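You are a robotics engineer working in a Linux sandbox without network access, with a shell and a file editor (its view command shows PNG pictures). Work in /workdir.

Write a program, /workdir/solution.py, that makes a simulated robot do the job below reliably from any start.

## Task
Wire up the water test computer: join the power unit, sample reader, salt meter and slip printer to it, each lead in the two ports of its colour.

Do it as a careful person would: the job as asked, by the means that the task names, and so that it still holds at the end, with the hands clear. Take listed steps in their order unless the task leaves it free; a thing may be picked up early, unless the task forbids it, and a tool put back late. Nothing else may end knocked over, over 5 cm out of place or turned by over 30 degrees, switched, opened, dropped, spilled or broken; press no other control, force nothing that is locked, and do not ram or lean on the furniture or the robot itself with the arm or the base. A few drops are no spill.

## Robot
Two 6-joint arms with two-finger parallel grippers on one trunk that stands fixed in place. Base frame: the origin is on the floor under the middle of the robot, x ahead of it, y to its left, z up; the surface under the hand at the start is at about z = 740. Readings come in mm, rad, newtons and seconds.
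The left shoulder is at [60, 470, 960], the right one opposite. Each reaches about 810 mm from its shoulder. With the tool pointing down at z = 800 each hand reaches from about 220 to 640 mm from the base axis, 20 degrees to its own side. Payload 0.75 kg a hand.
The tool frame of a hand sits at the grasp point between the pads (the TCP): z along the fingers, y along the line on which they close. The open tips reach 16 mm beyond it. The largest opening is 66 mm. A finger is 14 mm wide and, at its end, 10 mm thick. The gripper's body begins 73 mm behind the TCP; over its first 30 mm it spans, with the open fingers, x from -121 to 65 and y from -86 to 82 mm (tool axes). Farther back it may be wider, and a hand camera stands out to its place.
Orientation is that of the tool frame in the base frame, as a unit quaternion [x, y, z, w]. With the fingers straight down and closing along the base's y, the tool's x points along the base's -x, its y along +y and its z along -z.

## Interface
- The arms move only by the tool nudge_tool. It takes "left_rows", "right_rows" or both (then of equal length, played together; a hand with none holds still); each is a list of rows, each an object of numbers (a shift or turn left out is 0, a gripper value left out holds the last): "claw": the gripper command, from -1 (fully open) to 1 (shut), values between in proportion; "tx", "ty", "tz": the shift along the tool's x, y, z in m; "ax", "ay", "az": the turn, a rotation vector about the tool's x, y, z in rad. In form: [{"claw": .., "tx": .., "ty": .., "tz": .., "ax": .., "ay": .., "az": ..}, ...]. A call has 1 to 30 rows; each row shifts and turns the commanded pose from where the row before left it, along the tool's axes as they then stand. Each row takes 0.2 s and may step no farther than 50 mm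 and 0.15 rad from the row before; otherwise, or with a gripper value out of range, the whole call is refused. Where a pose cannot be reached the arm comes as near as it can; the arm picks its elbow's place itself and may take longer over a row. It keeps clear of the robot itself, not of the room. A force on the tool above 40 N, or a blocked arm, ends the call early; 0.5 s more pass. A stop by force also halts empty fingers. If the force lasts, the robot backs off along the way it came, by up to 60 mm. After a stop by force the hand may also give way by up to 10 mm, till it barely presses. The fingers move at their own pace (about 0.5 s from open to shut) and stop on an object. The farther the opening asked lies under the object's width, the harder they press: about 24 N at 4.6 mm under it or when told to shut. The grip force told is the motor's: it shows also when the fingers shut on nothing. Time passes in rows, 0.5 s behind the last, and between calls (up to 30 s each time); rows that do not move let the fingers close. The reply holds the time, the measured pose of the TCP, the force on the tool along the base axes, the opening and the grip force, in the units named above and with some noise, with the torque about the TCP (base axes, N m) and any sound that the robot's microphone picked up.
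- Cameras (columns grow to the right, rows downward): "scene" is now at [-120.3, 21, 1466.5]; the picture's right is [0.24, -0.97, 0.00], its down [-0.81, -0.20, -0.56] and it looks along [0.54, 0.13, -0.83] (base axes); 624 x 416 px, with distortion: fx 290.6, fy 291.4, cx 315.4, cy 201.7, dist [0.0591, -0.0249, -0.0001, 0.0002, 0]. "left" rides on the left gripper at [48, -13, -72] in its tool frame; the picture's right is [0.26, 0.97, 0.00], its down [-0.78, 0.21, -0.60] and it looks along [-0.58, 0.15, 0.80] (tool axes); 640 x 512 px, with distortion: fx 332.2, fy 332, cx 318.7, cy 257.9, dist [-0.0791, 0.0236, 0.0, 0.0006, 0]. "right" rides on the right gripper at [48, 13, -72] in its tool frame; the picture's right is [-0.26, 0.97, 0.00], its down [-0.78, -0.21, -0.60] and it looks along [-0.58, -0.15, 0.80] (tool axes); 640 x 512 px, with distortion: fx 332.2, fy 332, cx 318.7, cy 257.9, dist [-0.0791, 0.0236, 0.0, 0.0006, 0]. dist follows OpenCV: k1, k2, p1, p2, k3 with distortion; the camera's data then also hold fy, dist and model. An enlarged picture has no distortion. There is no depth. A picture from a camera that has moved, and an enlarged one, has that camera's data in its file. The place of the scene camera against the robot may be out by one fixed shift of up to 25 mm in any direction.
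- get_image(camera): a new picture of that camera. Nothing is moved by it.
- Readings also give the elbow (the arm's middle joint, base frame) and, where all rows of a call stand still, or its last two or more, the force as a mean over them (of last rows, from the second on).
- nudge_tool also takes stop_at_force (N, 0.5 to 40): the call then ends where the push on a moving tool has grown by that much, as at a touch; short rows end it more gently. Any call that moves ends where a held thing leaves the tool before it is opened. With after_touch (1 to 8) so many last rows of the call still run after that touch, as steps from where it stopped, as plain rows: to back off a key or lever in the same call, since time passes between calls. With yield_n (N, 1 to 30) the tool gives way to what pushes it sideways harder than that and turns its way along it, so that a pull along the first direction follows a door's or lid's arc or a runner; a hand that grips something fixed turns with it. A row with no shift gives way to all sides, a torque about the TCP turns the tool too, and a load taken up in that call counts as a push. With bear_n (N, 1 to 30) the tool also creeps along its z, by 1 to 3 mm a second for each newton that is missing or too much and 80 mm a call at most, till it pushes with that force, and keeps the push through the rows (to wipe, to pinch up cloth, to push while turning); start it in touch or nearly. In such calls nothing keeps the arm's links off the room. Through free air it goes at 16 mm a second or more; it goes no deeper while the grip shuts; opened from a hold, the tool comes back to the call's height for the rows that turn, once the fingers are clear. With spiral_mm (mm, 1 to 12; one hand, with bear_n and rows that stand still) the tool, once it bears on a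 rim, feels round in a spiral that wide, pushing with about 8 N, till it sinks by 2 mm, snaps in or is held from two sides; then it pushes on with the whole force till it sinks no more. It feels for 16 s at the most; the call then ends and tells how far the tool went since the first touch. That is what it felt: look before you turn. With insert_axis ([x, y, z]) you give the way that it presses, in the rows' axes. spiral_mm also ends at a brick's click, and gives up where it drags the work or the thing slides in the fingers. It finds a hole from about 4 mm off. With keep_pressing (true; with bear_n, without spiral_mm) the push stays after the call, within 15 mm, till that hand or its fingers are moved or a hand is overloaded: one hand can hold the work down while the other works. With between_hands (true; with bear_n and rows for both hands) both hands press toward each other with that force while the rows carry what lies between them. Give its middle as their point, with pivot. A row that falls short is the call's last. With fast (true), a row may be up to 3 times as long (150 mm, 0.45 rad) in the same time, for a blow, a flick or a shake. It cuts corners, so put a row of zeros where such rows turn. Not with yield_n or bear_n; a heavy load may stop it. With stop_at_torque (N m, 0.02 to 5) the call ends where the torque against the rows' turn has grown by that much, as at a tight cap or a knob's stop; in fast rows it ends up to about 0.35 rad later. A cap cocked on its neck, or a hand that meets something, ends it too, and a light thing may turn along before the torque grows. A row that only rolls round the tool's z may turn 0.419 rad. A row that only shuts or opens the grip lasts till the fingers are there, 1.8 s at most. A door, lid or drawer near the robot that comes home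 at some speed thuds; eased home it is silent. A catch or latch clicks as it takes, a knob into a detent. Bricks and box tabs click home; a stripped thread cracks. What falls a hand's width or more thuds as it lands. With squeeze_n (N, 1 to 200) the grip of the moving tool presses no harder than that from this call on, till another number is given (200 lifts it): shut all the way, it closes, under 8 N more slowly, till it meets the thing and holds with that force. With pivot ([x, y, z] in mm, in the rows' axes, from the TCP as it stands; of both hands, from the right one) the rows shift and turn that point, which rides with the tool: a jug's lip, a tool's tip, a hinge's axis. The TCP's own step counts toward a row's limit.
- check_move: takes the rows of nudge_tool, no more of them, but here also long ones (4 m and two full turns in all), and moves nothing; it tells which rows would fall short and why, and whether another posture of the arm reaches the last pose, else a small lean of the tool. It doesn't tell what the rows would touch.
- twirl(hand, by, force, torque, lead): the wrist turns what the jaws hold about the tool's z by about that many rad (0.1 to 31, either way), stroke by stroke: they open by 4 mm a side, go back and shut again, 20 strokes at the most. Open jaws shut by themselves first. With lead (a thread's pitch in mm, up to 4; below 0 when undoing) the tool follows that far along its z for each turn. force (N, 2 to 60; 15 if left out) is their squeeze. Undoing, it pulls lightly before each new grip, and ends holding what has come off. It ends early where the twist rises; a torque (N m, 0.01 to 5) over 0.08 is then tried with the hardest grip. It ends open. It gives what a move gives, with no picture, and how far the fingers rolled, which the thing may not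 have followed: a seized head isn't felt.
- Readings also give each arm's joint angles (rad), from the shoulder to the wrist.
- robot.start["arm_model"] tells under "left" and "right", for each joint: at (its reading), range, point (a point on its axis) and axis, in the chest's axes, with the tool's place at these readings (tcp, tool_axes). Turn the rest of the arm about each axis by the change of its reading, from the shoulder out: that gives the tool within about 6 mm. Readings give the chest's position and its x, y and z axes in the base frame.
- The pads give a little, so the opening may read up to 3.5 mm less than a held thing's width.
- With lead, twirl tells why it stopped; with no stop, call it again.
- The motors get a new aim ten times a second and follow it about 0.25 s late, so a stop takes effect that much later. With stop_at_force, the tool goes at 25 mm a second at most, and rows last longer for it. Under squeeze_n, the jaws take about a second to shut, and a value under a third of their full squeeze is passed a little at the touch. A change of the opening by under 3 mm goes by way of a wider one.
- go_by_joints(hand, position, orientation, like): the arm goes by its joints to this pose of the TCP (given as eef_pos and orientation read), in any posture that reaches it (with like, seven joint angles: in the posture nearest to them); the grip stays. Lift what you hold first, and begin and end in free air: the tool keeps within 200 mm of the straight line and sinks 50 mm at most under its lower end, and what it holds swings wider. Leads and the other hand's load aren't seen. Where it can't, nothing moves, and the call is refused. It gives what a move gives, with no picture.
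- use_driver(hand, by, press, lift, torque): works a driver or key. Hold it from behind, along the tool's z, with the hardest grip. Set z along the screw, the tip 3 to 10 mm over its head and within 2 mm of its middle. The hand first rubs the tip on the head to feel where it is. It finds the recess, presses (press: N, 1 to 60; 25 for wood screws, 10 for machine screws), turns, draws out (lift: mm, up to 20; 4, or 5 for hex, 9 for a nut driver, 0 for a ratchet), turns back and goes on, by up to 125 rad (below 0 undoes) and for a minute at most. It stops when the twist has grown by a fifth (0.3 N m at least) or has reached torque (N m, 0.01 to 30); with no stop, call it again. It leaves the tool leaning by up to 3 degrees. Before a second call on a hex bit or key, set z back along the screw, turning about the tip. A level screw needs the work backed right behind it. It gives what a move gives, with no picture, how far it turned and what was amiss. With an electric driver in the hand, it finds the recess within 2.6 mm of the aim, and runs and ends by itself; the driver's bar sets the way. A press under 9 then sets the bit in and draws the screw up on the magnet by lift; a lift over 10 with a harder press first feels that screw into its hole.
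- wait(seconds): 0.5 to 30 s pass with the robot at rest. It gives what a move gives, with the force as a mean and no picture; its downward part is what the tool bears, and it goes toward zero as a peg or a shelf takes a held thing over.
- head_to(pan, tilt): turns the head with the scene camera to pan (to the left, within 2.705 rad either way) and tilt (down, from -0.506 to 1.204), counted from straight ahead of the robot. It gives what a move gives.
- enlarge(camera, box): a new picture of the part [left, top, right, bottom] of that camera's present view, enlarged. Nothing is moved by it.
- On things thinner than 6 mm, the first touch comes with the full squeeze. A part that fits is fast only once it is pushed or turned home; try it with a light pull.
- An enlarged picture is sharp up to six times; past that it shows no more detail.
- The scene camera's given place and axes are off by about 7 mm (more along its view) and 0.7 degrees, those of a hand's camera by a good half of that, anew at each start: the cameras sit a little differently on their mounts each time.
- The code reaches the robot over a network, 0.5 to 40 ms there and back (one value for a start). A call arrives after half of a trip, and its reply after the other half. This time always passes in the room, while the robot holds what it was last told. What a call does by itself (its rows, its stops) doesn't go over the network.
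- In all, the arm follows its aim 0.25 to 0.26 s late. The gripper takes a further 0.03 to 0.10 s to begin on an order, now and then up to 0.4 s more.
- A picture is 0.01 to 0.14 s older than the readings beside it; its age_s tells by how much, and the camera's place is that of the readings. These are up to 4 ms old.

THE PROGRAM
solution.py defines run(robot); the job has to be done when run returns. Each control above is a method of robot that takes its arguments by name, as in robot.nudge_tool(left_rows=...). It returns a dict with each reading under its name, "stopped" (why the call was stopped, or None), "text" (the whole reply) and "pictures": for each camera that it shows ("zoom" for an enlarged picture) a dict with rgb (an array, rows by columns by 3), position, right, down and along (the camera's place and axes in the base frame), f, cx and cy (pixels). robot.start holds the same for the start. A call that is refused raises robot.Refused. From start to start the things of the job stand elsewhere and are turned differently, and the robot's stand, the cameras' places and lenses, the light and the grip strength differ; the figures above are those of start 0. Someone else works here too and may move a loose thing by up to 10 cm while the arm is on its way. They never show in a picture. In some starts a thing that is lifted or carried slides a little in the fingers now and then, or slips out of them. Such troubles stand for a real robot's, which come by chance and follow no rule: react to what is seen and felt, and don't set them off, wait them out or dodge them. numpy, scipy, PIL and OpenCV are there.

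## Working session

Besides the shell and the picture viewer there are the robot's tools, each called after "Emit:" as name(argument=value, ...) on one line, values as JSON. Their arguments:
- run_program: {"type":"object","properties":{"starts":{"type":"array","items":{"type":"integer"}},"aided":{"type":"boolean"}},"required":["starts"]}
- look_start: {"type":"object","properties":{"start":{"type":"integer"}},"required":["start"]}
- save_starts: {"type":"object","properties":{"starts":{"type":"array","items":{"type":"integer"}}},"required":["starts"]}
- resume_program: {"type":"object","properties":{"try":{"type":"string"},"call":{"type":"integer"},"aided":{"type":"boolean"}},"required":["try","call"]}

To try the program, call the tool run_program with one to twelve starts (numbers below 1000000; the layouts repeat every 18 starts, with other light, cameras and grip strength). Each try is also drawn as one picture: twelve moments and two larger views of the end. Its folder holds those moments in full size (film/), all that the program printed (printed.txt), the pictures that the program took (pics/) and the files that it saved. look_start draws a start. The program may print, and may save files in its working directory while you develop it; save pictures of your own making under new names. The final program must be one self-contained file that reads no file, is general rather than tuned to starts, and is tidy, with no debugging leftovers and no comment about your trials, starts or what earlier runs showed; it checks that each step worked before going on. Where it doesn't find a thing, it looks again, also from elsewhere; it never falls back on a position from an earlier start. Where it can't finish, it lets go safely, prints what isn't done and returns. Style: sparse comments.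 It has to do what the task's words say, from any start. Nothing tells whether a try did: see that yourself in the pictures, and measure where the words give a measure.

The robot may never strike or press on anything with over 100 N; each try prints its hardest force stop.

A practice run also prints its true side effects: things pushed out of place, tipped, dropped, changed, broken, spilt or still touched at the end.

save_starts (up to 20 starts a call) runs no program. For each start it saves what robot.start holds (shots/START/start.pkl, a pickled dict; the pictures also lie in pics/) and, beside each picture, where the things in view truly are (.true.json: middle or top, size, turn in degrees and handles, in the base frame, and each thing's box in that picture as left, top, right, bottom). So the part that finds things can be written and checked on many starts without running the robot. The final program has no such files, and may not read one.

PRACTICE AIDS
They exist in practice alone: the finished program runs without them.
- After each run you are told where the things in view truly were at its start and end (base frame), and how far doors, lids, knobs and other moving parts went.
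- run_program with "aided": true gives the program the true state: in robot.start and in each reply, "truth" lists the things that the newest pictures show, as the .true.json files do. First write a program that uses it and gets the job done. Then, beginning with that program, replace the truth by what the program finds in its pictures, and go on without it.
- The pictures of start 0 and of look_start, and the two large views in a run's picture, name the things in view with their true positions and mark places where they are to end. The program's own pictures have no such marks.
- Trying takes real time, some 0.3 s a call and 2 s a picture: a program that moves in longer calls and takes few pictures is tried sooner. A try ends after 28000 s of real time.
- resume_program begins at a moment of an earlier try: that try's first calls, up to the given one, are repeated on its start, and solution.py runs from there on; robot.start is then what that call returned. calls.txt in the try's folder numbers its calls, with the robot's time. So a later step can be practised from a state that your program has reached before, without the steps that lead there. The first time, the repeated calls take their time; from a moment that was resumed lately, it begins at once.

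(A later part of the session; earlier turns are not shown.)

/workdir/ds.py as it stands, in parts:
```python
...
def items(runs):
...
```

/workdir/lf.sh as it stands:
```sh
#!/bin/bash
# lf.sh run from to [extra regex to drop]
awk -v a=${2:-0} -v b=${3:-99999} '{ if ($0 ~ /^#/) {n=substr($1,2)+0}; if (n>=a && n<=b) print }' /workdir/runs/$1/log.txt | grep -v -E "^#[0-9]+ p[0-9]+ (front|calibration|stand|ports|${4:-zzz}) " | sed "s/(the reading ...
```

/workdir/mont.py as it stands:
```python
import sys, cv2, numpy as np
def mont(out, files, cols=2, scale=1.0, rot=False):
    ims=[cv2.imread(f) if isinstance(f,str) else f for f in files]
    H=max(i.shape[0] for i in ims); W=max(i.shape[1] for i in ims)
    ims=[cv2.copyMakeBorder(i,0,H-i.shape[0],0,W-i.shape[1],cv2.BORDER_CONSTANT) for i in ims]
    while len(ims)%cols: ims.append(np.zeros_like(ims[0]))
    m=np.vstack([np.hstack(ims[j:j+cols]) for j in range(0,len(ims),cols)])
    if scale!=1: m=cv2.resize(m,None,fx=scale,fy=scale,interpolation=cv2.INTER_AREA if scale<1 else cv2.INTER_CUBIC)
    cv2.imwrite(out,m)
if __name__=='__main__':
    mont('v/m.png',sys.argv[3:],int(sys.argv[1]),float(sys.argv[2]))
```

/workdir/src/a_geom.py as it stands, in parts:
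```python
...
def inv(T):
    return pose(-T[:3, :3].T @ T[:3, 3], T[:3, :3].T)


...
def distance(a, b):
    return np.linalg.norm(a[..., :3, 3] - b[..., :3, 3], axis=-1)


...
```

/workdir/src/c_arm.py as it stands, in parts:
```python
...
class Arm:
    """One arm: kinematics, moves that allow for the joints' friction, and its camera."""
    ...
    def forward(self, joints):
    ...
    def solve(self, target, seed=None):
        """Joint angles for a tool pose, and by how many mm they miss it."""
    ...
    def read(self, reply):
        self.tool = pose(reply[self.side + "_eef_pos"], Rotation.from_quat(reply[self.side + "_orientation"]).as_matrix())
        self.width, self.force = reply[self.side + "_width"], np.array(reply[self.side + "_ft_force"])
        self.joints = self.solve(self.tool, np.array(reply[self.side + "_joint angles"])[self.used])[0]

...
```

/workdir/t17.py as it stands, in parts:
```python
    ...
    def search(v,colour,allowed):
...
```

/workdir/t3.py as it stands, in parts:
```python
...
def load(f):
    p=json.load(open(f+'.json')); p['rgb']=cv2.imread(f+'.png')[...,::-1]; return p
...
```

```bash
cd /workdir && W=150 ./lf.sh 031_start133 1132 1175 | grep -v -E " (loose|port|plug2|miss) "; ls runs/031_start133 | head -20; ls runs/031_start133/*.jpg runs/031_start133/*.png 2>/dev/null | head -5; cat src/z_debug.py
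```

```text
#1134 p221 register right [5.4 33.1 2.7] 0.93
#1136 p222 plug red 0.87 0.77 [13.1 -0.6 -1.0 0.9 0.9 4.1]
#1141 p223 grip -5.00 0 16.90
#1143 p224 held [0.5 -0.0 -0.1 -0.3 -0.0 0.9] 0.98 57
#1146 p226 held [-0.1 -0.0 0.1 -0.1 0.1 -0.1] 0.98 56 0.11
#1146 p226 near [0.6 -1.6 -1.3 -0.0 -0.4 0.1] 0.92 87 tip [-24.2 1.9 1.1 -0.1 0.8 -0.2]
#1148 p227 held [-0.0 -0.0 0.0 -0.1 0.0 -0.1] 0.75 56 0.11
#1148 p227 near [-0.7 -1.1 0.4 0.0 0.2 0.6] 0.95 62 tip [-6.2 1.5 0.2 0.1 -0.3 -0.2]
#1150 p228 held [-0.1 -0.0 0.1 -0.0 0.1 -0.2] 0.64 56 0.16
#1150 p228 near [-1.1 -0.1 0.5 -0.0 0.2 0.6] 0.98 45 tip [-0.6 -0.6 -1.1 -0.4 -0.0 -0.8]
#1151 p228 enter [3.1 0.5 0.1] [-3.9 -2.1 4.9]
#1152 p228 enter [4.7 -0.8 -1.1] [-9.2 -7.0 4.0]
#1153 p228 enter [6.5 -1.1 -1.2] [-12.7 -8.8 3.9]
#1154 p229 held [-0.0 -0.0 0.0 -0.0 -0.3 -0.2] 0.73 58 0.23
#1154 p229 near [0.4 -0.9 -0.0 -0.0 -0.2 -0.1] 0.99 39 tip [6.1 -0.2 -1.2 0.1 0.6 -0.4]
#1155 p229 seat [9.8 -0.1 -1.3] [-8.4 -4.4 6.9] False
#1156 p229 seat [11.0 -0.4 -1.7] [-15.3 -11.4 8.5] False
#1157 p229 seat [12.2 -0.1 -2.0] [-13.7 -5.9 9.9] False
#1158 p229 seat [12.6 -0.3 -2.7] [-15.0 -6.9 9.4] False
#1159 p229 seat [14.3 -0.1 -2.7] [-17.1 -10.3 7.8] False
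#1160 p229 !! ['heard: snap']
#1160 p229 seat [16.1 -0.4 -2.8] [-18.4 -10.5 10.7] True
#1161 p229 seat [16.1 -0.6 -3.1] [-20.1 -12.0 10.0] True
#1162 p229 seat [16.3 -0.5 -3.3] [-18.9 -11.4 14.8] True
calls.txt
dbg
film
film.png
log.txt
pics
printed.txt
rec.pkl
solution.py
runs/031_start133/film.png


import os, pickle, time
np.set_printoptions(suppress=True, linewidth=200, precision=1)
_calls = [0]; _pics = [0]


def _fmt(a):
    if isinstance(a, np.ndarray):
        if a.shape == (4, 4): return "<%d %d %d y%d>" % (*a[:3, 3], heading(a))
        if a.shape == (6,) and np.abs(a[3:]).max() < 3.2 and not getattr(a, "raw", 0): a = a * [1, 1, 1, 57.3, 57.3, 57.3]
        return "[" + " ".join("%.1f" % v for v in a.ravel()) + "]"
    if isinstance(a, (float, np.floating)): return "%.2f" % a
    if isinstance(a, (list, tuple)): return "(" + ", ".join(_fmt(x) for x in a) + ")"
    return str(a)


def note(*a):
    print("#%d p%d" % (_calls[0], _pics[0]), *[_fmt(x) for x in a], flush=True)


def extra(r):
    return [l for l in r["text"].split("\n") if not l.startswith(("left", "right", "chest", "head", "clock", "stops so far"))]


_fit = Fit.__init__; _last = []
def _fit2(self, start, parts, *a, **k):
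    _fit(self, start, parts, *a, **k)
    view = parts[0][0]
    if getattr(view, "number", None) is None: return
    img = getattr(view, "drawn", None)
    if img is None:
        img = view.drawn = (255 * (np.clip(view.rgb[..., ::-1], 0, 255) / 255) ** 0.75).astype(np.uint8).copy()
    img = img.copy()
    for v, _, o in parts:
        if v is view:
            px = v.project(apply(self.pose, o(v, self.pose)[0]))
            for p, s in zip(px, v.shows(px)):
                cv2.circle(img, tuple(np.clip(p * 4, -1e5, 1e5).astype(int).tolist()), 5, (0, 255, 0) if s else (255, 0, 255), -1, shift=2)
    cv2.putText(img, "p%d s%.2f" % (view.number, self.support), (5, 25), 0, 0.8, (0, 255, 255), 2)
    cv2.imwrite("dbg/%03d.jpg" % view.number, img)
Fit.__init__ = _fit2

_look = Arm.look
def _look2(self, *a, **k):
    v = _look(self, *a, **k); _pics[0] += 1; v.number = _pics[0]
    cv2.imwrite("dbg/%03d.jpg" % v.number, np.clip(v.rgb[..., ::-1], 0, 255).astype(np.uint8))
    pickle.dump(dict(pic=_last[0], camera=v.camera, tool=self.tool, width=self.width, side=self.side), open("dbg/%03d.pkl" % v.number, "wb"))
    return v
Arm.look = _look2


_rec = []
_send = Arm.send
def _send2(self, rows, **options):
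    before = dict(tool0=self.tool, joints0=self.joints.copy(), command=self.command, held=self.held is not None)
    try:
        return _send(self, rows, **options)
    finally:
        r = _reply[0]
        _rec.append(dict(before, n=_calls[0], side=self.side, rows=rows, options=options, tool=self.tool, joints=self.joints.copy(), after=self.command,
                         cj=self.solve(before["command"])[0], force=r[self.side + "_ft_force"], torque=r[self.side + "_torque"], clock=r["clock"], stopped=r["stopped"], width=self.width))
Arm.send = _send2
_reply = [None]


class _Robot:
    def __init__(self, r): self.r = r; self.start = r.start; self.Refused = r.Refused
    def __getattr__(self, n):
        f = getattr(self.r, n)
        def g(**k):
            _calls[0] += 1
            out = f(**k)
            if n == "nudge_tool": _reply[0] = out
            if n == "enlarge": _last[:] = [out["pictures"]["zoom"]]
            if n in ("nudge_tool", "go_by_joints", "wait") and extra(out): note("!!", str(extra(out)).replace("; the commanded pose is now the measured one", "")[:260])
            if n == "check_move" and "short" in out["text"]: note("check", out["text"][:130])
            if n == "enlarge" and k["camera"] == "scene": pickle.dump(_last[0], open("dbg/s%03d.pkl" % _calls[0], "wb"))
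            return out
        return g


_run = run
def run(robot):
    os.makedirs("dbg", exist_ok=True)
    import sys
    out = sys.stdout; sys.stdout = open("log.txt", "w")
    try: _run(_Robot(robot))
    finally:
        pickle.dump(dict(rec=_rec, start={k: v for k, v in robot.start.items() if k != "pictures"}), open("rec.pkl", "wb"))
        sys.stdout.close(); sys.stdout = out
        print("".join(l for l in open("log.txt") if not l.startswith("#"))[-900:])
```

```bash
cd /workdir && d=runs/031_start133/dbg; python3 mont.py 3 0.6 $d/019.jpg $d/023.jpg $d/024.jpg $d/224.jpg $d/228.jpg $d/229.jpg
```

```text
(no output)
```

View /workdir/v/m.png

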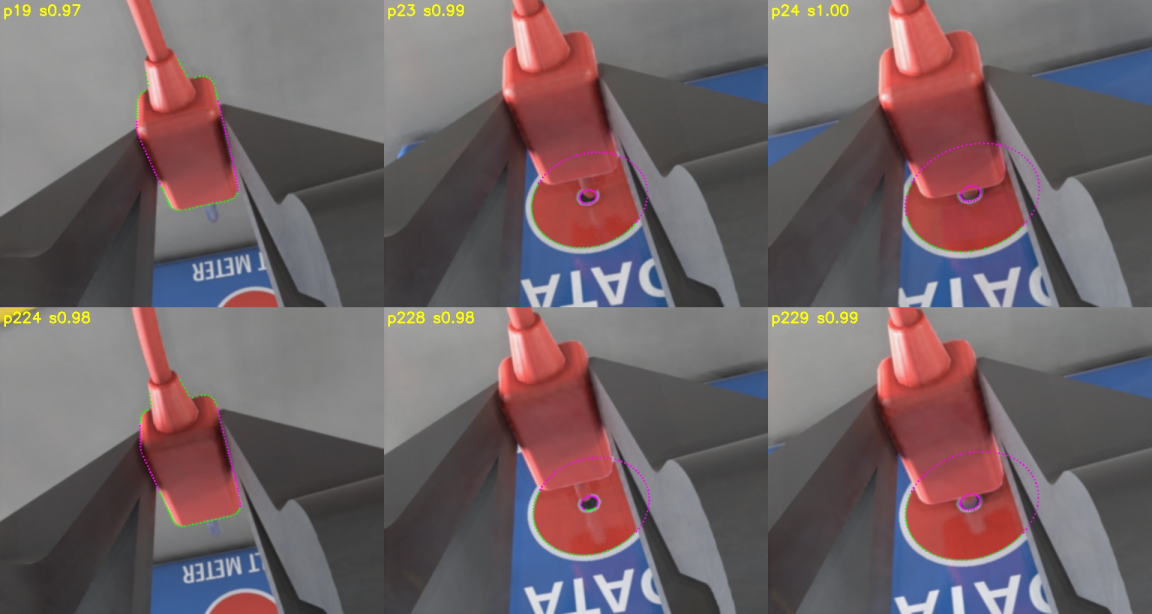

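```bash
cd /workdir && cat lib.py | head -20; cat > k1.py <<'E'
from lib import *
import pickle,sys,glob
np.set_printoptions(precision=2,suppress=True,linewidth=180)
class R: pass
for run in sys.argv[1:]:
    d=pickle.load(open(f'runs/{run}/rec.pkl','rb')); r=R(); r.start=dict(d['start'],pictures=dict(left=None,right=None))
    for side in('left','right'):
        arm=Arm(r,side); rec=[x for x in d['rec'] if x['side']==side]
        X=[];Y=[]
        for a,b in zip(rec,rec[1:]):
            if b['n']-a['n']!=1 or not b['held'] or a['stopped'] or b['stopped'] or distance(a['tool'],b['tool'])>6 or len(b['rows'])<3 or len(a['rows'])<3: continue
            if not np.allclose(a['after'],a['command']): continue
            t=[]
            for x in(a,b):
                J=arm.forward(x['joints'])[1].copy(); J[:3]/=1000
                t.append(-J.T@np.r_[x['force'],x['torque']])
            X.append((b['cj']-b['joints'])-(a['cj']-a['joints'])); Y.append(t[1]-t[0])
        X=np.array(X);Y=np.array(Y)
        K=(X*Y).sum(0)/(X*X).sum(0)
        print(run,side,len(X),'K',K,'corr',np.array([np.corrcoef(X[:,i],Y[:,i])[0,1] for i in range(6)]),'sd lead',X.std(0)*1000)
E
python3 k1.py 031_start133 031_start135 031_start72 031_start159 031_start74
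```

```text
import glob, pickle
for f in sorted(glob.glob('/workdir/src/[a-y]_*.py')): exec(open(f).read())
from mont import mont
def note(*a): pass
np.set_printoptions(suppress=True, linewidth=200, precision=2)
def draw(view,T,outlines,img=None,col=(0,255,0),gamma=0.75):
    if img is None: img=(255*(np.clip(view.rgb[...,::-1],0,255)/255)**gamma).astype(np.uint8).copy()
    for o in outlines:
        P,n=o(view,T); px=view.project(apply(T,P))
        for p,s in zip(px,view.shows(px)): cv2.circle(img,tuple(np.clip(p*4,-1e5,1e5).astype(int)),5,col if s else (255,0,255),-1,shift=2)
    return img
031_start133 left 119 K [ 90.36  73.26 395.43  49.57 117.95  10.37] corr [0.2  0.6  0.79 0.59 0.33 0.55] sd lead [ 3.53 16.43  6.35  5.47  6.81  6.24]
031_start133 right 146 K [122.21  49.19 347.37  20.07  70.39   4.47] corr [0.63 0.37 0.81 0.35 0.3  0.35] sd lead [3.5  7.75 4.89 4.71 6.01 5.75]
031_start135 left 39 K [-44.27  -8.66 187.77 -12.67  11.28   1.65] corr [-0.03 -0.06  0.37 -0.18 -0.    0.08] sd lead [ 1.66 13.03  8.28  4.32  7.74  5.49]
031_start135 right 17 K [133.67  47.92  18.47   7.59  14.83   0.79] corr [0.31 0.09 0.03 0.05 0.24 0.18] sd lead [1.31 2.93 4.47 3.58 6.05 5.22]
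031_start72 left 20 K [209.21 323.08 435.66  16.81  37.18   4.5 ] corr [ 0.43  0.36  0.62  0.27 -0.12  0.3 ] sd lead [1.33 1.53 2.94 3.68 4.56 5.57]
031_start72 right 18 K [236.77 124.93  79.3    2.71  58.19  -0.93] corr [ 0.61  0.23  0.22 -0.01  0.67 -0.2 ] sd lead [1.37 1.86 2.91 4.09 5.37 5.19]
031_start159 left 32 K [ 98.05 148.74 -28.87  15.03  42.     5.56] corr [ 0.41  0.92 -0.18  0.6   0.32  0.38] sd lead [ 1.93 11.43  3.83  5.07  5.91  5.04]
031_start159 right 17 K [121.29 107.39 146.66  24.36  55.9   10.53] corr [0.24 0.27 0.22 0.43 0.18 0.54] sd lead [1.94 3.19 4.95 5.12 6.89 5.96]
031_start74 left 43 K [392.46  31.89 363.5   25.29  31.6    4.3 ] corr [0.53 0.24 0.69 0.4  0.03 0.26] sd lead [ 1.77 17.11  7.16  5.09  5.97  5.93]
031_start74 right 20 K [-93.73  63.17 180.62   8.72  51.2   -1.66] corr [-0.4   0.04  0.4   0.19  0.71 -0.12] sd lead [1.33 1.16 1.67 4.7  5.28 5.27]
```

```bash
cd /workdir && cat > k2.py <<'E'
from lib import *
import pickle,sys,glob
np.set_printoptions(precision=1,suppress=True,linewidth=200)
class R: pass
run,n0,n1=sys.argv[1],int(sys.argv[2]),int(sys.argv[3])
d=pickle.load(open(f'runs/{run}/rec.pkl','rb')); r=R(); r.start=dict(d['start'],pictures=dict(left=None,right=None))
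arms={s:Arm(r,s) for s in('left','right')}
for x in d['rec']:
    if n0<=x['n']<=n1:
        arm=arms[x['side']]; J=arm.forward(x['joints'])[1].copy(); J[:3]/=1000
        print(x['n'],'lead',(x['cj']-x['joints'])*1000,'dq',(x['joints']-x['joints0'])*1000,'tau',np.round(-10*J.T@np.r_[x['force'],x['torque']]).astype(int),x['force'])
E
python3 k2.py 031_start133 113 131; python3 k2.py 031_start133 1149 1162
```

```text
114 lead [-4.7  3.2 -2.1  0.8  9.6 -9.4] dq [-57.   29.6 -84.4 -17.1  13.6 -49.8] tau [  4  -6 -45  -4 -20  -1] [-9.2, -9.4, 3.0]
116 lead [-6.2  4.6 -5.8  1.   6.7  0.2] dq [-30.   18.8 -26.7   5.    2.2 -39.2] tau [ -3  -6 -41  -4 -18   0] [-9.7, -7.5, 2.7]
118 lead [-1.6  5.7 -5.9 -5.4  4.7  3.2] dq [-22.4   4.6 -16.9  31.1   8.  -58. ] tau [  2  -9 -43  -3 -19   0] [-9.1, -8.2, 2.0]
120 lead [-6.6  4.6 -8.5  1.3  1.2 -6. ] dq [ -3.7   9.  -10.1 -12.8   5.9  12. ] tau [ -1  -8 -38  -4 -16   0] [-8.6, -6.7, 1.6]
121 lead [-6.3  2.5 -8.  -1.2 -8.2 -6.5] dq [ -4.3   2.7  -8.   11.4   8.9 -13. ] tau [ -2 -12 -43  -4 -22   0] [-8.9, -6.1, 2.3]
122 lead [ -6.3   6.6  -8.3   1.8  -8.3 -13.9] dq [-4.6  2.9 -1.4 -8.9 -9.8  3.9] tau [  2  -2 -35  -5 -22  -2] [-8.1, -6.0, 4.5]
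124 lead [ -8.    9.3 -13.3   5.9  -5.5 -17. ] dq [-4.5  3.4 -4.9  0.2 -2.2 -2.6] tau [ -3   0 -62  -7 -32  -1] [-16.1, -11.2, 7.4]
125 lead [ -9.3  11.  -12.2  -8.9  -5.3  -7. ] dq [ -3.2   2.3  -8.3  17.7  11.9 -17.4] tau [-10  -3 -61  -8 -29   0] [-16.5, -9.7, 5.9]
126 lead [-12.4   7.3  -9.4  -4.9 -18.9 -13.2] dq [ 0.7  5.7 -6.6 -7.8  4.7  2.3] tau [ -4   3 -71  -8 -37  -2] [-19.1, -13.2, 9.1]
127 lead [-13.4   7.7  -9.1  -9.  -23.7 -12.4] dq [-1.2  2.9 -4.9  5.4  5.6 -4.4] tau [-16   2 -66 -10 -35  -1] [-19.4, -9.8, 8.9]
128 lead [-14.1  10.7 -15.3  -8.7 -19.4 -16.1] dq [-0.8  0.7  0.2  1.4 -2.5  0.5] tau [-15  -1 -87 -12 -44  -1] [-24.4, -13.9, 10.1]
129 lead [-17.2   9.1 -14.6 -11.1 -20.2 -15.2] dq [-1.4  2.2 -1.3  3.5 -0.3 -6.2] tau [-23   6 -82 -13 -43  -1] [-25.2, -12.1, 12.0]
130 lead [-16.1  10.2 -18.  -11.2 -20.8 -16.2] dq [-1.1  3.7 -3.9  1.4  2.9 -0.5] tau [-20   0 -97 -14 -50  -1] [-27.9, -15.0, 11.9]
131 lead [-20.7  10.8 -18.9 -10.1 -21.3 -19.7] dq [-0.8  1.  -0.4  0.1 -1.  -2.7] tau [-25   3 -88 -14 -47  -1] [-26.4, -12.3, 12.3]
1149 lead [-5.1  4.1 -5.8  5.  -2.4 -9. ] dq [-13.9   8.5 -16.3  16.8  14.7 -30.5] tau [ -1  -5 -37  -3 -15   0] [-8.1, -7.3, 2.4]
1151 lead [ -6.3   5.1  -7.    3.1  -6.7 -15.6] dq [-10.1   1.3  -9.8  19.3  -0.9 -31. ] tau [ -2   7 -12  -3 -11  -1] [-3.9, -2.1, 4.9]
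1152 lead [ -6.3   6.8 -14.5   6.8  -0.4 -18. ] dq [-6.3  3.7 -0.4 -0.1 -4.7 -7.4] tau [ -2  -8 -44  -5 -24   0] [-9.2, -7.0, 4.0]
1153 lead [-4.8  9.4 -9.7 -8.4 -0.1 -4.1] dq [ -6.4   3.2  -8.6  15.3   6.7 -18.3] tau [ -7  -7 -53  -5 -23   0] [-12.7, -8.8, 3.9]
1155 lead [-5.8  7.5 -9.  -2.8 -6.2 -7. ] dq [ -2.6   5.5  -5.3 -17.5  -5.7  12.6] tau [ -6   7 -28  -5 -19  -1] [-8.4, -4.4, 6.9]
1156 lead [ -7.   10.  -12.1  -9.3  -1.4  -1.7] dq [ -5.7   3.7  -8.5  17.2   8.8 -23.5] tau [ -4   5 -58  -7 -28  -1] [-15.3, -11.4, 8.5]
1157 lead [ -9.1   8.4  -9.1 -12.6 -15.1  -7. ] dq [-0.5  3.8 -6.  -0.9  3.9  1.6] tau [-14  10 -42  -9 -27  -2] [-13.7, -5.9, 9.9]
1158 lead [ -9.8   9.3 -15.2  -7.9  -7.8 -12.9] dq [-1.3  1.5  1.9 -3.2 -6.2  2.3] tau [-14   6 -50  -9 -29  -2] [-15.0, -6.9, 9.4]
1159 lead [-10.3  10.4 -16.   -5.   -6.7 -11.9] dq [-2.5  2.1 -3.4 -1.5 -0.7 -5.3] tau [-10  -5 -68  -8 -35  -1] [-17.1, -10.3, 7.8]
1160 lead [ -9.1  11.  -19.1  -1.9  -1.3 -14.1] dq [-4.   2.  -2.1 -0.7 -3.6 -3. ] tau [-14   7 -63  -8 -33   0] [-18.4, -10.5, 10.7]
1161 lead [-12.7  12.  -15.8   1.   -3.6 -15.9] dq [ 0.8  3.  -6.2  2.7 10.7 -0.9] tau [-15   4 -71  -8 -34   0] [-20.1, -12.0, 10.0]
1162 lead [-12.9  11.5 -14.6  -4.8 -14.3 -15.7] dq [-0.2  1.  -0.8 -0.1 -0.2 -0.1] tau [-11  20 -60  -9 -37  -2] [-18.9, -11.4, 14.8]
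```

```bash
cd /workdir && cat > k3.py <<'E'
from lib import *
import pickle,sys,glob
np.set_printoptions(precision=2,suppress=True,linewidth=180)
class R: pass
A=[];Y=[];A3=[];meta=[]
for run in sorted(glob.glob('runs/03[01]_*')):
    d=pickle.load(open(f'{run}/rec.pkl','rb')); r=R(); r.start=dict(d['start'],pictures=dict(left=None,right=None))
    for side in('left','right'):
        arm=Arm(r,side); rec=[x for x in d['rec'] if x['side']==side]
        seq=[]
        def flush():
            if len(seq)>=4:
                M=[];F=[];M3=[]
                for x in seq:
                    J=arm.forward(x['joints'])[1].copy(); J[:3]/=1000
                    lead=x['cj']-x['joints']
                    M.append(-np.linalg.inv(J.T)*lead); F.append(np.r_[x['force'],x['torque']])
                M=np.array(M);F=np.array(F)
                A.extend(M-M.mean(0));Y.extend(F-F.mean(0));meta.extend([(run,x['n']) for x in seq])
            seq.clear()
        for b in rec:
            ok=b['held'] and not b['stopped'] and len(b['rows'])>=3 and distance(b['tool'],b['tool0'])<6 and np.allclose(b['after'],b['command'])
            if not ok or seq and b['n']-seq[-1]['n']>2: flush()
            if ok: seq.append(b)
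        flush()
A=np.array(A);Y=np.array(Y);print(A.shape,'sd',Y.std(0))
for rows in([0,1,2],[3,4,5]):
    K=np.linalg.lstsq(A[:,rows].reshape(-1,6),Y[:,rows].ravel(),rcond=None)[0]
    print(K,'resid',(Y-A@K).std(0))
pickle.dump((A,Y,meta),open('v/k3.pkl','wb'))
E
python3 k3.py; ls *.py | tr '\n' ' '
```

```text
(1060, 6, 6) sd [6.19 6.59 3.72 0.19 0.2  0.13]
[195.32 174.45  50.28 -64.61 -34.67  -6.37] resid [3.63 3.93 2.82 0.98 0.94 0.7 ]
[-7.58  4.52  1.81 -3.2   8.1   3.35] resid [6.14 6.48 3.6  0.17 0.2  0.12]
an1.py an2.py an3.py an4.py ba.py bs.py cr.py cr2.py ctl.py d_task_v1.py ds.py e1.py e2.py e3.py e4.py e5.py e6.py ed.py exp1.py exp2.py j1.py j10.py j2.py j3.py j4.py j5.py j6.py j7.py j8.py j9.py k1.py k2.py k3.py kin.py layouts.py lib.py mont.py pc.py pd.py pl.py pv.py solution.py sq.py sq2.py st1.py st2.py t1.py t10.py t11.py t12.py t13.py t14.py t15.py t16.py t17.py t18.py t19.py t2.py t20.py t21.py t22.py t23.py t24.py t25.py t25b.py t26.py t27.py t28.py t3.py t30.py t31.py t32.py t33.py t34.py t35.py t36.py t37.py t38.py t39.py t4.py t40.py t41.py t42.py t43.py t44.py t45.py t46.py t47.py t5.py t6.py t7.py t8.py t9.py test_hook.py tiles.py tmap.py 
```

```bash
cd /workdir && cat > k4.py <<'E'
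from lib import *
import pickle,sys,glob
np.set_printoptions(precision=2,suppress=True,linewidth=180)
class R: pass
S=[]
for run in sorted(glob.glob('runs/0[23][0189]_*')):
    try: d=pickle.load(open(f'{run}/rec.pkl','rb'))
    except Exception: continue
    r=R(); r.start=dict(d['start'],pictures=dict(left=None,right=None))
    for side in('left','right'):
        arm=Arm(r,side); rec=[x for x in d['rec'] if x['side']==side]
        seq=[]
        def flush():
            if len(seq)>=4:
                o=[]
                for x in seq:
                    J=arm.forward(x['joints'])[1].copy(); J[:3]/=1000
                    o.append(dict(J=J,lead=x['cj']-x['joints'],W=np.r_[x['force'],x['torque']],dp=x['command'][:3,3]-x['tool'][:3,3],dq=x['joints']-x['joints0'],n=x['n'],run=run,side=side,p=x['tool'][:3,3]))
                S.append(o)
            seq.clear()
        for b in rec:
            ok=b['held'] and not b['stopped'] and len(b['rows'])>=3 and distance(b['tool'],b['tool0'])<6 and np.allclose(b['after'],b['command'])
            if not ok or seq and b['n']-seq[-1]['n']>2: flush()
            if ok: seq.append(b)
        flush()
pickle.dump(S,open('v/k4.pkl','wb'))
L=[];T=[]
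for o in S:
    l=np.array([x['lead'] for x in o]); t=np.array([-x['J'].T@x['W'] for x in o]); L.extend(l-l.mean(0)); T.extend(t-t.mean(0))
L=np.array(L);T=np.array(T);print(len(S),L.shape)
print('tau on lead',(L*T).sum(0)/(L*L).sum(0)); print('lead on tau',(T*T).sum(0)/(L*T).sum(0)); print('corr',[round(np.corrcoef(L[:,i],T[:,i])[0,1],2) for i in range(6)])
print('sd',L.std(0)*1000,T.std(0))
E
python3 k4.py
```

```text
305 (2515, 6)
tau on lead [146.47  78.69 266.1   17.19  77.08   4.7 ]
lead on tau [619.82 296.82 637.14 117.46 529.2   31.69]
corr [np.float64(0.49), np.float64(0.51), np.float64(0.65), np.float64(0.38), np.float64(0.38), np.float64(0.39)]
sd [2.49 8.74 4.86 4.88 7.03 5.92] [0.75 1.34 2.   0.22 1.42 0.07]
```

```bash
cd /workdir && cat > k5.py <<'E'
import re,glob,numpy as np,collections
np.set_printoptions(precision=1,suppress=True,linewidth=180)
out=collections.defaultdict(list)
for run in sorted(glob.glob('runs/0[23][01789]_*')):
    try: L=open(run+'/log.txt').read().split('\n')
    except Exception: continue
    cur=None;seq=[]
    for l in L:
        m=re.search(r'plan the (\w+) port of the (\w+).*> (left|right) tilt ([-\d.]+)',l)
        if m: cur=m.groups(); seq=[]
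        if ' inspect ' in l: cur=None
        if not cur: continue
        m=re.search(r' seat \[(.*?)\] \[(.*?)\] (\w+)',l)
        if m:
            seq.append((np.array(m[1].split(),float),np.array(m[2].split(),float),m[3]=='True'))
            if seq[-1][2]:
                out[cur[:3]].append((len(seq),seq[max(len(seq)-2,0)][1],True,run[5:],cur[3])); cur=None
        if 'BACK OUT' in l and cur:
            if seq: out[cur[:3]].append((len(seq),seq[-1][1],False,run[5:],cur[3],seq[-1][0]))
            seq=[]
for k,v in sorted(out.items()):
    ok=[x for x in v if x[2]]
    print(k,len(ok),'steps',collections.Counter(x[0] for x in ok).most_common(),'F',np.mean([x[1] for x in ok],0))
    for x in v:
        if not x[2]: print('     fail',x[0],x[1],x[3],x[4],x[5])
E
python3 k5.py | cut -c1-190
```

```text
('black', 'computer', 'left') 31 steps [(2, 14), (3, 8), (4, 5), (1, 4)] F [-20.2  15.4   8.1]
('black', 'power', 'left') 29 steps [(2, 18), (3, 5), (4, 2), (1, 2), (5, 2)] F [-18.9   1.4   8.8]
     fail 9 [ 2.9 -0.6  8. ] 021_start63 20.00 [ 7.6  1.9 -2.2]
     fail 10 [4.7 0.  7.1] 021_start63 20.00 [ 6.8  1.7 -2.5]
     fail 10 [5.2 0.3 8. ] 021_start63 20.00 [ 6.7  1.7 -2.6]
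('blue', 'computer', 'left') 20 steps [(6, 6), (4, 5), (3, 4), (5, 3), (2, 1), (7, 1)] F [-16.3  14.6   6.3]
     fail 1 [ 15.8 -22.2  -3.2] 021_start59 20.00 [ 5.   0.7 -5.3]
     fail 4 [  9.  -16.5   8.1] 021_start59 20.00 [ 8.3 -0.9 -5.7]
     fail 5 [-3.6 -3.3  6.6] 021_start63 26.00 [ 8.7 -0.7 -4.5]
     fail 6 [-1.6  2.3  2.6] 028_start115 38.00 [ 5.5 -1.5 -1.7]
     fail 6 [-24.1  29.5  10.4] 028_start115 38.00 [ 5.7 -1.6 -2. ]
     fail 3 [-14.2  20.5   5.5] 028_start115 38.00 [ 5.7 -5.9 -0.2]
     fail 6 [-20.1  27.7  10.1] 031_start133 38.00 [ 6.9 -1.7 -3.9]
('blue', 'computer', 'right') 10 steps [(5, 4), (4, 3), (2, 2), (3, 1)] F [-19.3 -19.6   8.5]
     fail 6 [-11.9  -6.9   7.9] 031_start133 26.00 [ 8.7  0.8 -4.3]
('blue', 'sample', 'left') 31 steps [(1, 11), (2, 10), (3, 6), (4, 2), (7, 1), (5, 1)] F [-19.2   7.4   8.9]
     fail 7 [ 2.1 -1.3  5.7] 021_start63 14.00 [14.1 -0.8 -1.1]
     fail 7 [-34.    6.7  11.1] 021_start63 14.00 [16.  -0.9 -1.4]
     fail 8 [ 4.9 -2.8  5.9] 021_start63 14.00 [ 5.3  0.4 -1.6]
     fail 9 [ 5.7 -2.9  6.3] 021_start69 14.00 [ 6.5 -3.3 -2.7]
     fail 8 [ 5.6 -1.6  6.6] 021_start69 14.00 [ 3.7 -2.9 -2.4]
     fail 8 [ 5.1 -1.9  6.4] 021_start69 14.00 [ 4.8  0.4 -2.9]
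     fail 8 [ 6.8 -2.6  5.8] 021_start69 14.00 [ 3.2  0.6 -4.9]
     fail 6 [-32.4   9.6  13.9] 021_start73 14.00 [14.7 -1.3 -0.8]
     fail 10 [ 2.4 -0.9  9. ] 021_start73 14.00 [ 5.8 -0.6 -1. ]
     fail 9 [ 0.9 -0.8  7.8] 021_start73 14.00 [ 4.7  0.2 -1. ]
     fail 3 [-21.9   9.8  10.1] 031_start133 26.00 [ 7.2 -0.4 -4.6]
     fail 4 [-22.5  10.4   8.2] 031_start133 26.00 [ 6.9 -0.4 -5.6]
('red', 'computer', 'left') 24 steps [(3, 7), (5, 7), (4, 5), (6, 2), (8, 1), (7, 1), (2, 1)] F [-21.1  17.9   8.2]
     fail 6 [ 3.1 -5.   3.5] 031_start133 14.00 [11.4 -0.5 -4.1]
     fail 7 [  6.1 -10.4   3.4] 031_start133 14.00 [10.8 -0.5 -3.8]
     fail 7 [-24.9  25.1   7.9] 031_start133 14.00 [10.4 -1.1 -2.7]
('red', 'computer', 'right') 6 steps [(4, 2), (6, 2), (5, 2)] F [-14.7 -14.2   6.2]
('red', 'salt', 'right') 33 steps [(4, 14), (3, 12), (2, 3), (6, 2), (5, 1), (1, 1)] F [-20.1 -12.4   8.3]
     fail 11 [-24.3 -12.3   9.8] 027_start110 20.00 [20.9  3.1 -1.3]
     fail 11 [-26.  -11.8  12.8] 027_start110 20.00 [21.9  2.9 -1.6]
     fail 9 [-26.1 -13.6  11.7] 027_start110 20.00 [19.6  3.2 -1.7]
     fail 8 [-26.4 -12.3  12.3] 031_start133 14.00 [12.4 -0.4 -4.3]
     fail 7 [-25.6 -15.5  10.2] 031_start133 14.00 [11.  -0.1 -3.8]
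     fail 8 [-28.2 -14.4  11.2] 031_start133 14.00 [10.7 -0.2 -3.5]
     fail 7 [-25.2 -11.   13.2] 031_start133 14.00 [11.7  0.1 -5.3]
     fail 6 [-24.  -12.1  11. ] 031_start133 14.00 [12.5  0.6 -5.3]
     fail 11 [-24.  -10.4   9.3] 031_start133 14.00 [19.1  2.5 -4.5]
     fail 7 [-16.7  -5.4   8.7] 031_start133 20.00 [12.4  0.7 -4.6]
     fail 10 [-22.6 -13.1  11.4] 031_start133 20.00 [21.8  3.  -5.3]
     fail 9 [-23.3 -11.8  13.1] 031_start133 20.00 [18.5  1.6 -5.2]
('yellow', 'computer', 'left') 6 steps [(3, 2), (7, 2), (5, 1), (2, 1)] F [-20.3  23.4   7.9]
     fail 7 [-15.4  22.1   1.6] 031_start135 44.00 [11.7  0.4 -1.5]
('yellow', 'computer', 'right') 24 steps [(5, 8), (4, 8), (3, 3), (6, 3), (7, 2)] F [-19.5 -17.1   8.9]
     fail 2 [-16.4 -15.6   7.1] 030_start117 44.00 [ 4.8  0.5 -3.9]
     fail 3 [-4.8 -4.   1.3] 031_start135 44.00 [ 7.   2.5 -4.5]
     fail 3 [-19.9 -17.1   7.8] 031_start135 44.00 [ 8.5  9.2 -3.9]
     fail 3 [-19.5 -11.7   7. ] 031_start135 44.00 [10.6  2.8 -5.5]
('yellow', 'slip', 'right') 32 steps [(3, 16), (2, 8), (4, 4), (5, 3), (9, 1)] F [-20.4  -4.8   9.1]
     fail 9 [-23.8  -7.5   9. ] 021_start73 20.00 [18.8  1.9 -1.8]
     fail 5 [-14.6  -1.2  16.1] 021_start73 20.00 [18.4  0.6 -1.2]
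     fail 11 [3.1 3.8 5.5] 021_start73 20.00 [11.9 -0.4 -2.3]
     fail 3 [-25.8  -3.2  11.1] 031_start133 14.00 [10.3 -0.1 -5.2]
     fail 5 [-23.4  -0.9  13.6] 031_start133 14.00 [11.5 -0.4 -4.5]
```

```bash
cd /workdir && cat > k6.py <<'E'
import pickle,numpy as np
from scipy.optimize import least_squares
np.set_printoptions(precision=2,suppress=True,linewidth=180)
S=pickle.load(open('v/k4.pkl','rb'))
J=[];D=[];F=[];G=[];LD=[]
for g,o in enumerate(S):
    o=[x for x in o if x['W'][0]<-4 and x['dp'][0]>0]
    if len(o)<4: continue
    for x in o: J.append(x['J']);D.append(x['dp']);F.append(x['W']);G.append(g);LD.append(x['lead'])
J,D,F,G,LD=map(np.array,(J,D,F,G,LD))
def center(A):
    A=A.copy()
    for g in np.unique(G): A[G==g]-=A[G==g].mean(0)
    return A
D,F,LD=center(D),center(F),center(LD)
print(len(D),'sd',D.std(0),F.std(0))
Jv=J[:,:3]
K0=np.array([43,265,227,10,37,10.4])
def pred(p):
    C=(Jv/np.exp(p))@Jv.transpose(0,2,1)*1000
    return -np.linalg.solve(C,D[...,None])[...,0]
r=least_squares(lambda p:np.r_[(pred(p)-F[:,:3]).ravel(),0.5*(p-np.log(K0))],np.log(K0*2),loss='soft_l1')
print('K',np.exp(r.x),'resid',(pred(r.x)-F[:,:3]).std(0),np.median(np.abs(pred(r.x)-F[:,:3]),0))
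# damped least squares of joint torques
def pred2(p):
    tau=LD*np.exp(p[:6]); JT=J.transpose(0,2,1)
    R=np.diag([0,0,0,1,1,1])*np.exp(p[6])
    return -np.linalg.solve(J@JT+R,(J@tau[...,None]))[...,0]
r=least_squares(lambda p:np.r_[((pred2(p)-F)*[1,1,1,10,10,10]).ravel(),0.5*(p[:6]-np.log(K0))],np.r_[np.log(K0*2),0],loss='soft_l1')
print('K',np.exp(r.x),'resid',(pred2(r.x)-F).std(0),np.median(np.abs(pred2(r.x)-F),0))
E
python3 k6.py
```

```text
2356 sd [1.93 0.9  2.6 ] [5.16 3.6  3.53 0.18 0.21 0.12]
K [151.81 173.83 372.83 334.89 145.15  10.37] resid [2.75 2.77 1.3 ] [1.64 1.21 0.76]
K [163.44 160.8  249.76 107.74 228.69  93.68   8.28] resid [2.78 2.78 1.2  0.17 0.21 0.1 ] [1.69 1.22 0.73 0.11 0.12 0.06]
```

```bash
cd /workdir && W=170 ./lf.sh 031_start133 476 515 | grep -v -E " (loose|port) "; W=170 ./lf.sh 031_start133 566 615 | grep -v -E " (loose|port) "; python3 k2.py 031_start133 478 486
```

```text
#476 p92 crossings ()
#476 p92 untangle () 61.49
#479 p93 plug black 0.75 0.52 [5.9 1.4 -1.0 0.5 0.2 -3.2]
#481 p94 plug2 [0.0 0.0 0.0 2.0 -0.3 0.0] 0.54 clutter (146, 133, 124, 112, 97, 83, 72, 59, 43, 26, 12, 0, 1, 5)
#483 p94 miss [2.7 -5.4 11.6]
#485 p94 !! ['STOP 40 N 
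Trouble: left arm was stopped: STOP 40 N 
#495 p95 crossings ()
#499 p96 crossings ()
#499 p96 untangle () 61.47
#502 p97 register left [11.3 18.2 4.9] 0.94
#504 p98 plug black 0.72 0.59 [2.9 1.1 -4.8 1.1 0.6 -3.7]
#506 p99 plug2 [0.0 0.0 0.0 0.3 0.8 -0.0] 0.64 clutter (137, 132, 124, 110, 98, 86, 73, 61, 43, 25, 14, 3, 0, 0)
#508 p99 miss [0.9 -4.3 11.9]
#510 p99 !! ['STOP 47 N 
Trouble: left arm was stopped: STOP 47 N 
#568 p109 plug black 0.64 0.55 [3.6 -2.3 -4.7 0.5 0.3 -6.2]
#570 p110 plug2 [0.0 0.0 0.0 0.6 8.6 -0.0] 0.71 clutter (107, 132, 133, 126, 111, 98, 84, 71, 56, 39, 25, 12, 1, 0)
#572 p110 miss [1.8 -2.6 8.5]
#574 p110 miss [0.6 -4.4 8.7]
#576 p110 grip 5.00 0 0.00
#580 p111 plug black 0.70 0.56 [6.9 3.4 -9.6 3.5 0.3 1.2]
#582 p112 plug2 [0.0 0.0 0.0 -0.2 7.7 0.0] 0.73 clutter (93, 119, 133, 125, 113, 101, 87, 73, 59, 38, 22, 9, 2, 0)
#584 p112 !! ['STOP 40 N 
Trouble: left arm was stopped: STOP 40 N 
#590 p112 untangle () 61.47
#593 p113 register left [11.1 18.4 4.4] 0.93
#595 p114 plug black 0.74 0.56 [3.0 -4.1 -2.7 0.7 1.1 -6.1]
#597 p115 plug2 [0.0 0.0 0.0 1.9 0.3 -0.0] 0.67 clutter (102, 134, 143, 143, 141, 126, 124, 112, 102, 94, 84, 73, 61, 49)
#599 p115 miss [0.6 -9.4 12.6]
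#601 p115 miss [2.6 -3.4 9.8]
#603 p115 grip 1.00 0 17.10
#603 p115 TOW
#608 p116 plug black 0.79 0.69 [0.1 -0.2 -0.5 0.1 1.0 -0.6]
#610 p117 plug2 [0.0 0.0 0.0 0.1 0.6 -0.0] 0.76 clutter (56, 97, 138, 163, 181, 187, 183, 189, 179, 174, 166, 159, 151, 143)
#612 p117 miss [-0.7 -1.4 0.7]
#613 p117 grip -1.00 0 17.20
#613 p117 DRAW BACK
478 lead [  6.5  10.6 -31.1  -0.7  13.   -4. ] dq [1272.1 1051.1 -776.6 -410.7 -379.2 1409. ] tau [ 13 -16 -50  -4 -29   0] [-4.6, 15.3, 0.9]
480 lead [ -3.2  -2.8  15.1   1.  -21.7  -2.4] dq [-12.2  66.2  -7.9 -20.  -59.9 -39.5] tau [  1  15  -4  -1 -10  -1] [-2.0, 3.6, 4.9]
482 lead [-1.8 22.8  4.3 -5.3 -7.5  5.7] dq [ -1.   13.9  10.3 -10.1 -45.9  31.4] tau [ -7  44  -3  -1 -19   0] [-5.6, 7.3, 12.6]
483 lead [  2.3  21.1   7.9  -0.8 -19.1   7.5] dq [  1.9  10.1 -18.   -7.8   4.3   2.9] tau [ 10  66 -19   2 -37   0] [-7.2, 18.3, 20.0]
484 lead [ -2.9  23.3   3.3  -1.1 -11.1   7.4] dq [  4.5 -10.5  18.9   3.7  -0.8  -4.6] tau [ -9 111  21   3 -28   0] [-7.6, 9.9, 27.6]
485 lead [ -6.1  29.   -3.8 -11.  -13.8  10.3] dq [-2.2  2.6 -7.2  6.6 -4.5  1.8] tau [ 1 25 25  4  9  0] [2.2, -4.1, 3.1]
486 lead [-0.1  1.7 -3.   0.8  0.7  7.3] dq [ 0.1 -1.7  3.  -0.8 -0.7 -7.3] tau [-1 -2  1  0  3  0] [0.2, -0.2, -1.0]
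```

```bash
cd /workdir && W=170 ./lf.sh 031_start133 1163 1400 | grep -E "inspect|grip|miss|seat|!!|Trouble" | head -70
```

```text
#1171 p230 inspect red port of computer gap 0.50 0.97 47 0.79 [1.3 4.2 0.2 0.0 -0.5 1.1] [-0.2 -0.1 0.0 0.0 0.0] 50
#1173 p231 inspect black port of computer gap 0.30 0.99 50 0.48 [1.3 2.9 1.6 0.0 -0.5 0.8] [1.1 -0.0 -0.0 0.0 0.0] 50
#1175 p232 inspect blue port of sample reader gap 1.00 0.99 51 0.69 [1.4 1.4 3.1 0.0 -0.6 1.2] [-0.5 -0.1 0.0 0.0 0.0] 50
#1178 p233 inspect blue port of sample reader gap 1.10 0.99 51 0.72 [-0.4 -2.6 0.1 0.0 -0.4 0.1] [-0.5 -0.1 0.0 0.0 0.0] 18
#1180 p233 miss [0.4 -0.6 1.3]
#1182 p233 grip -3 0 17.20
#1183 p233 seat [3.7 -0.8 -0.6] [-20.2 10.7 10.9] False
#1184 p233 seat [4.0 -1.4 -1.4] [-24.8 12.2 13.1] False
#1185 p233 seat [3.9 -1.2 -2.3] [-23.7 10.2 13.3] False
#1190 p234 inspect blue port of sample reader gap 1.80 0.99 51 0.60 [0.7 2.8 0.1 0.0 -0.6 0.2] [-0.3 -0.1 0.0 0.0 0.0] 50
#1193 p235 inspect blue port of sample reader gap 2.17 0.99 50 0.62 [-0.4 -2.7 -0.4 -0.0 -0.4 -0.2] [-0.3 -0.1 0.0 0.0 0.0] 18
#1195 p235 miss [-0.2 -1.2 -0.4]
#1196 p235 grip -1 0 17.10
#1197 p235 seat [2.6 -1.4 -0.6] [-17.8 7.3 11.5] False
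#1198 p235 seat [2.8 -1.1 -1.1] [-23.1 10.5 13.9] False
#1199 p235 seat [3.0 -1.1 -1.7] [-24.0 8.8 13.7] False
#1200 p235 seat [4.1 -1.2 -3.4] [-24.7 11.6 14.6] False
#1201 p235 seat [4.6 -1.3 -3.9] [-25.2 12.9 15.5] False
#1202 p235 seat [5.1 -1.4 -4.5] [-26.5 10.9 15.4] False
#1207 p236 inspect blue port of sample reader gap 2.75 0.99 51 0.52 [0.7 3.0 0.1 0.0 -0.6 0.2] [-0.5 -0.0 0.0 0.0 0.0] 50
#1209 p237 inspect black port of power unit gap 0.50 1.00 47 0.51 [-1.4 3.4 1.5 0.0 -0.3 0.7] [-0.7 -0.0 0.0 -0.0 -0.0] 50
#1213 p238 inspect blue port of computer gap 1.10 1.00 52 0.78 [-0.8 0.3 1.7 -0.0 -0.1 -0.3] [0.5 -0.1 -0.0 0.0 -0.0] 50
#1216 p239 inspect blue port of computer gap 1.30 1.00 51 0.78 [-1.1 1.8 -0.2 0.0 -0.1 0.0] [0.5 -0.2 -0.0 0.0 -0.0] 18
#1218 p239 miss [1.2 4.4 3.4]
#1220 p239 grip -3 0 17.30
#1221 p239 seat [8.4 -0.7 -0.3] [-17.5 -20.7 8.8] False
#1222 p239 seat [8.5 -0.7 -0.4] [-20.3 -24.7 9.7] False
#1223 p239 seat [8.6 -0.7 -0.4] [-22.2 -26.1 10.4] False
#1228 p240 inspect blue port of computer gap 0.90 0.99 51 0.80 [1.8 -1.4 0.7 0.0 -0.2 -0.2] [0.4 -0.1 -0.0 0.0 -0.0] 50
#1230 p241 inspect yellow port of computer gap 1.18 0.98 41 0.80 [3.6 -0.8 0.6 -0.0 -0.7 -1.9] [-0.9 -0.1 -0.0 0.0 0.0] 50
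#1233 p242 inspect yellow port of computer gap 1.30 0.98 42 0.79 [-2.0 0.8 -0.1 -0.0 -0.4 0.0] [-0.9 -0.1 -0.0 0.0 0.0] 18
#1235 p242 miss [0.8 0.3 -2.2]
#1237 p242 grip -3 0 16.90
#1238 p242 seat [12.2 -1.0 -0.0] [-16.8 -16.6 5.9] False
#1239 p242 seat [13.6 -0.6 -0.2] [-20.1 -20.0 5.8] False
#1240 p242 seat [13.8 -0.5 -0.5] [-23.6 -21.9 6.8] False
#1241 p242 seat [13.9 -0.5 -0.7] [-22.8 -21.6 8.7] False
#1246 p243 inspect yellow port of computer gap 0.30 0.98 40 0.78 [2.1 -0.9 0.2 -0.0 -0.6 -0.1] [0.4 -0.1 -0.0 0.0 0.0] 50
#1248 p244 inspect red port of salt meter gap 0.50 0.99 47 0.76 [2.7 -0.9 0.3 -0.0 -0.5 -1.3] [0.2 -0.0 0.0 0.0 -0.0] 50
#1250 p245 inspect yellow port of slip printer gap 0.60 0.99 41 0.69 [1.1 -0.8 1.4 -0.0 -0.3 -0.5] [0.3 -0.1 -0.0 0.0 -0.0] 50
#1257 p246 inspect red port of computer gap 0.50 0.99 48 0.80 [-0.2 -0.3 -0.4 0.0 -0.5 -0.0] [-0.1 -0.1 0.0 0.0 0.0] 50
#1259 p247 inspect black port of computer gap 0.30 0.99 47 0.49 [-0.1 0.3 0.3 0.0 -0.5 0.1] [1.1 -0.0 0.0 -0.0 0.0] 50
#1261 p248 inspect blue port of sample reader gap 2.40 0.99 51 0.52 [-0.2 -0.1 0.4 0.0 -0.6 0.0] [-0.2 -0.0 0.0 0.0 0.0] 50
#1264 p249 inspect blue port of sample reader gap 2.98 0.99 49 0.57 [-0.3 -3.0 -0.5 0.0 -0.3 -0.0] [-0.4 -0.0 0.0 0.0 0.0] 18
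#1266 p249 miss [-0.3 0.6 -0.2]
#1267 p249 grip -3 0 17.30
#1268 p249 seat [2.1 -1.1 -0.6] [-18.4 9.7 7.8] False
#1269 p249 seat [2.4 -1.4 -1.5] [-22.3 7.6 13.8] False
#1270 p249 seat [2.6 -1.0 -2.1] [-25.6 13.5 12.5] False
#1275 p250 inspect blue port of sample reader gap 2.61 0.99 51 0.54 [0.6 3.0 0.4 0.0 -0.6 0.1] [-0.6 -0.0 0.0 0.0 0.0] 50
#1278 p251 inspect blue port of sample reader gap 3.17 0.99 50 0.54 [-0.6 -3.0 0.1 0.0 -0.4 -0.1] [-0.4 -0.0 0.0 0.0 0.0] 18
#1280 p251 miss [-0.7 1.3 -1.6]
#1282 p251 grip -1 0 17.40
#1283 p251 seat [2.0 -1.3 0.2] [-16.1 9.6 10.1] False
#1284 p251 seat [2.3 -1.3 -0.3] [-20.1 8.9 12.8] False
#1285 p251 seat [2.5 -1.3 -0.5] [-22.4 12.2 12.5] False
#1286 p251 seat [3.3 -1.2 -1.5] [-27.1 14.5 14.2] False
#1287 p251 seat [3.8 -1.2 -2.3] [-28.2 12.4 14.8] False
#1288 p251 seat [6.1 -1.3 -3.5] [-28.1 13.9 14.2] False
#1289 p251 seat [7.7 -1.0 -4.4] [-27.1 13.4 14.7] False
#1294 p252 inspect blue port of sample reader gap 2.30 0.99 51 0.55 [0.8 2.9 -0.0 0.0 -0.7 0.2] [-0.5 -0.0 0.0 0.0 0.0] 50
#1296 p253 inspect black port of power unit gap 0.50 1.00 46 0.55 [-0.1 0.1 -0.0 -0.0 -0.3 -0.1] [-0.7 -0.0 0.0 0.0 -0.0] 50
#1300 p254 inspect blue port of computer gap 0.90 1.00 51 0.76 [0.1 0.1 -0.3 -0.0 -0.1 0.0] [0.5 -0.1 -0.0 0.0 -0.0] 50
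#1302 p255 inspect yellow port of computer gap 0.30 0.98 40 0.79 [0.1 -0.4 -0.5 -0.0 -0.6 0.0] [0.3 -0.1 -0.0 0.0 0.0] 50
#1304 p256 inspect red port of salt meter gap 0.50 0.99 47 0.76 [0.5 -0.3 -0.2 -0.0 -0.5 0.0] [0.2 -0.0 -0.0 0.0 -0.0] 50
#1306 p257 inspect yellow port of slip printer gap 0.60 0.99 41 0.69 [-0.0 0.2 0.3 -0.0 -0.4 -0.0] [0.3 -0.1 -0.0 0.0 -0.0] 50
#1313 p258 inspect red port of computer gap 0.50 0.97 48 0.79 [-0.3 0.1 0.0 -0.0 -0.5 -0.0] [-0.1 -0.1 0.0 0.0 0.0] 50
#1315 p259 inspect black port of computer gap 0.30 0.99 47 0.46 [-0.1 -0.1 -0.3 0.0 -0.5 0.0] [1.2 -0.0 -0.0 0.0 0.0] 50
#1317 p260 inspect blue port of sample reader gap 2.30 0.99 51 0.53 [-0.2 -0.3 -0.1 0.0 -0.6 -0.0] [-0.4 -0.0 0.0 0.0 0.0] 50
#1320 p261 inspect blue port of sample reader gap 2.97 0.99 50 0.57 [-0.5 -2.9 -0.2 0.0 -0.3 -0.2] [-0.4 -0.0 0.0 0.0 0.0] 18
```

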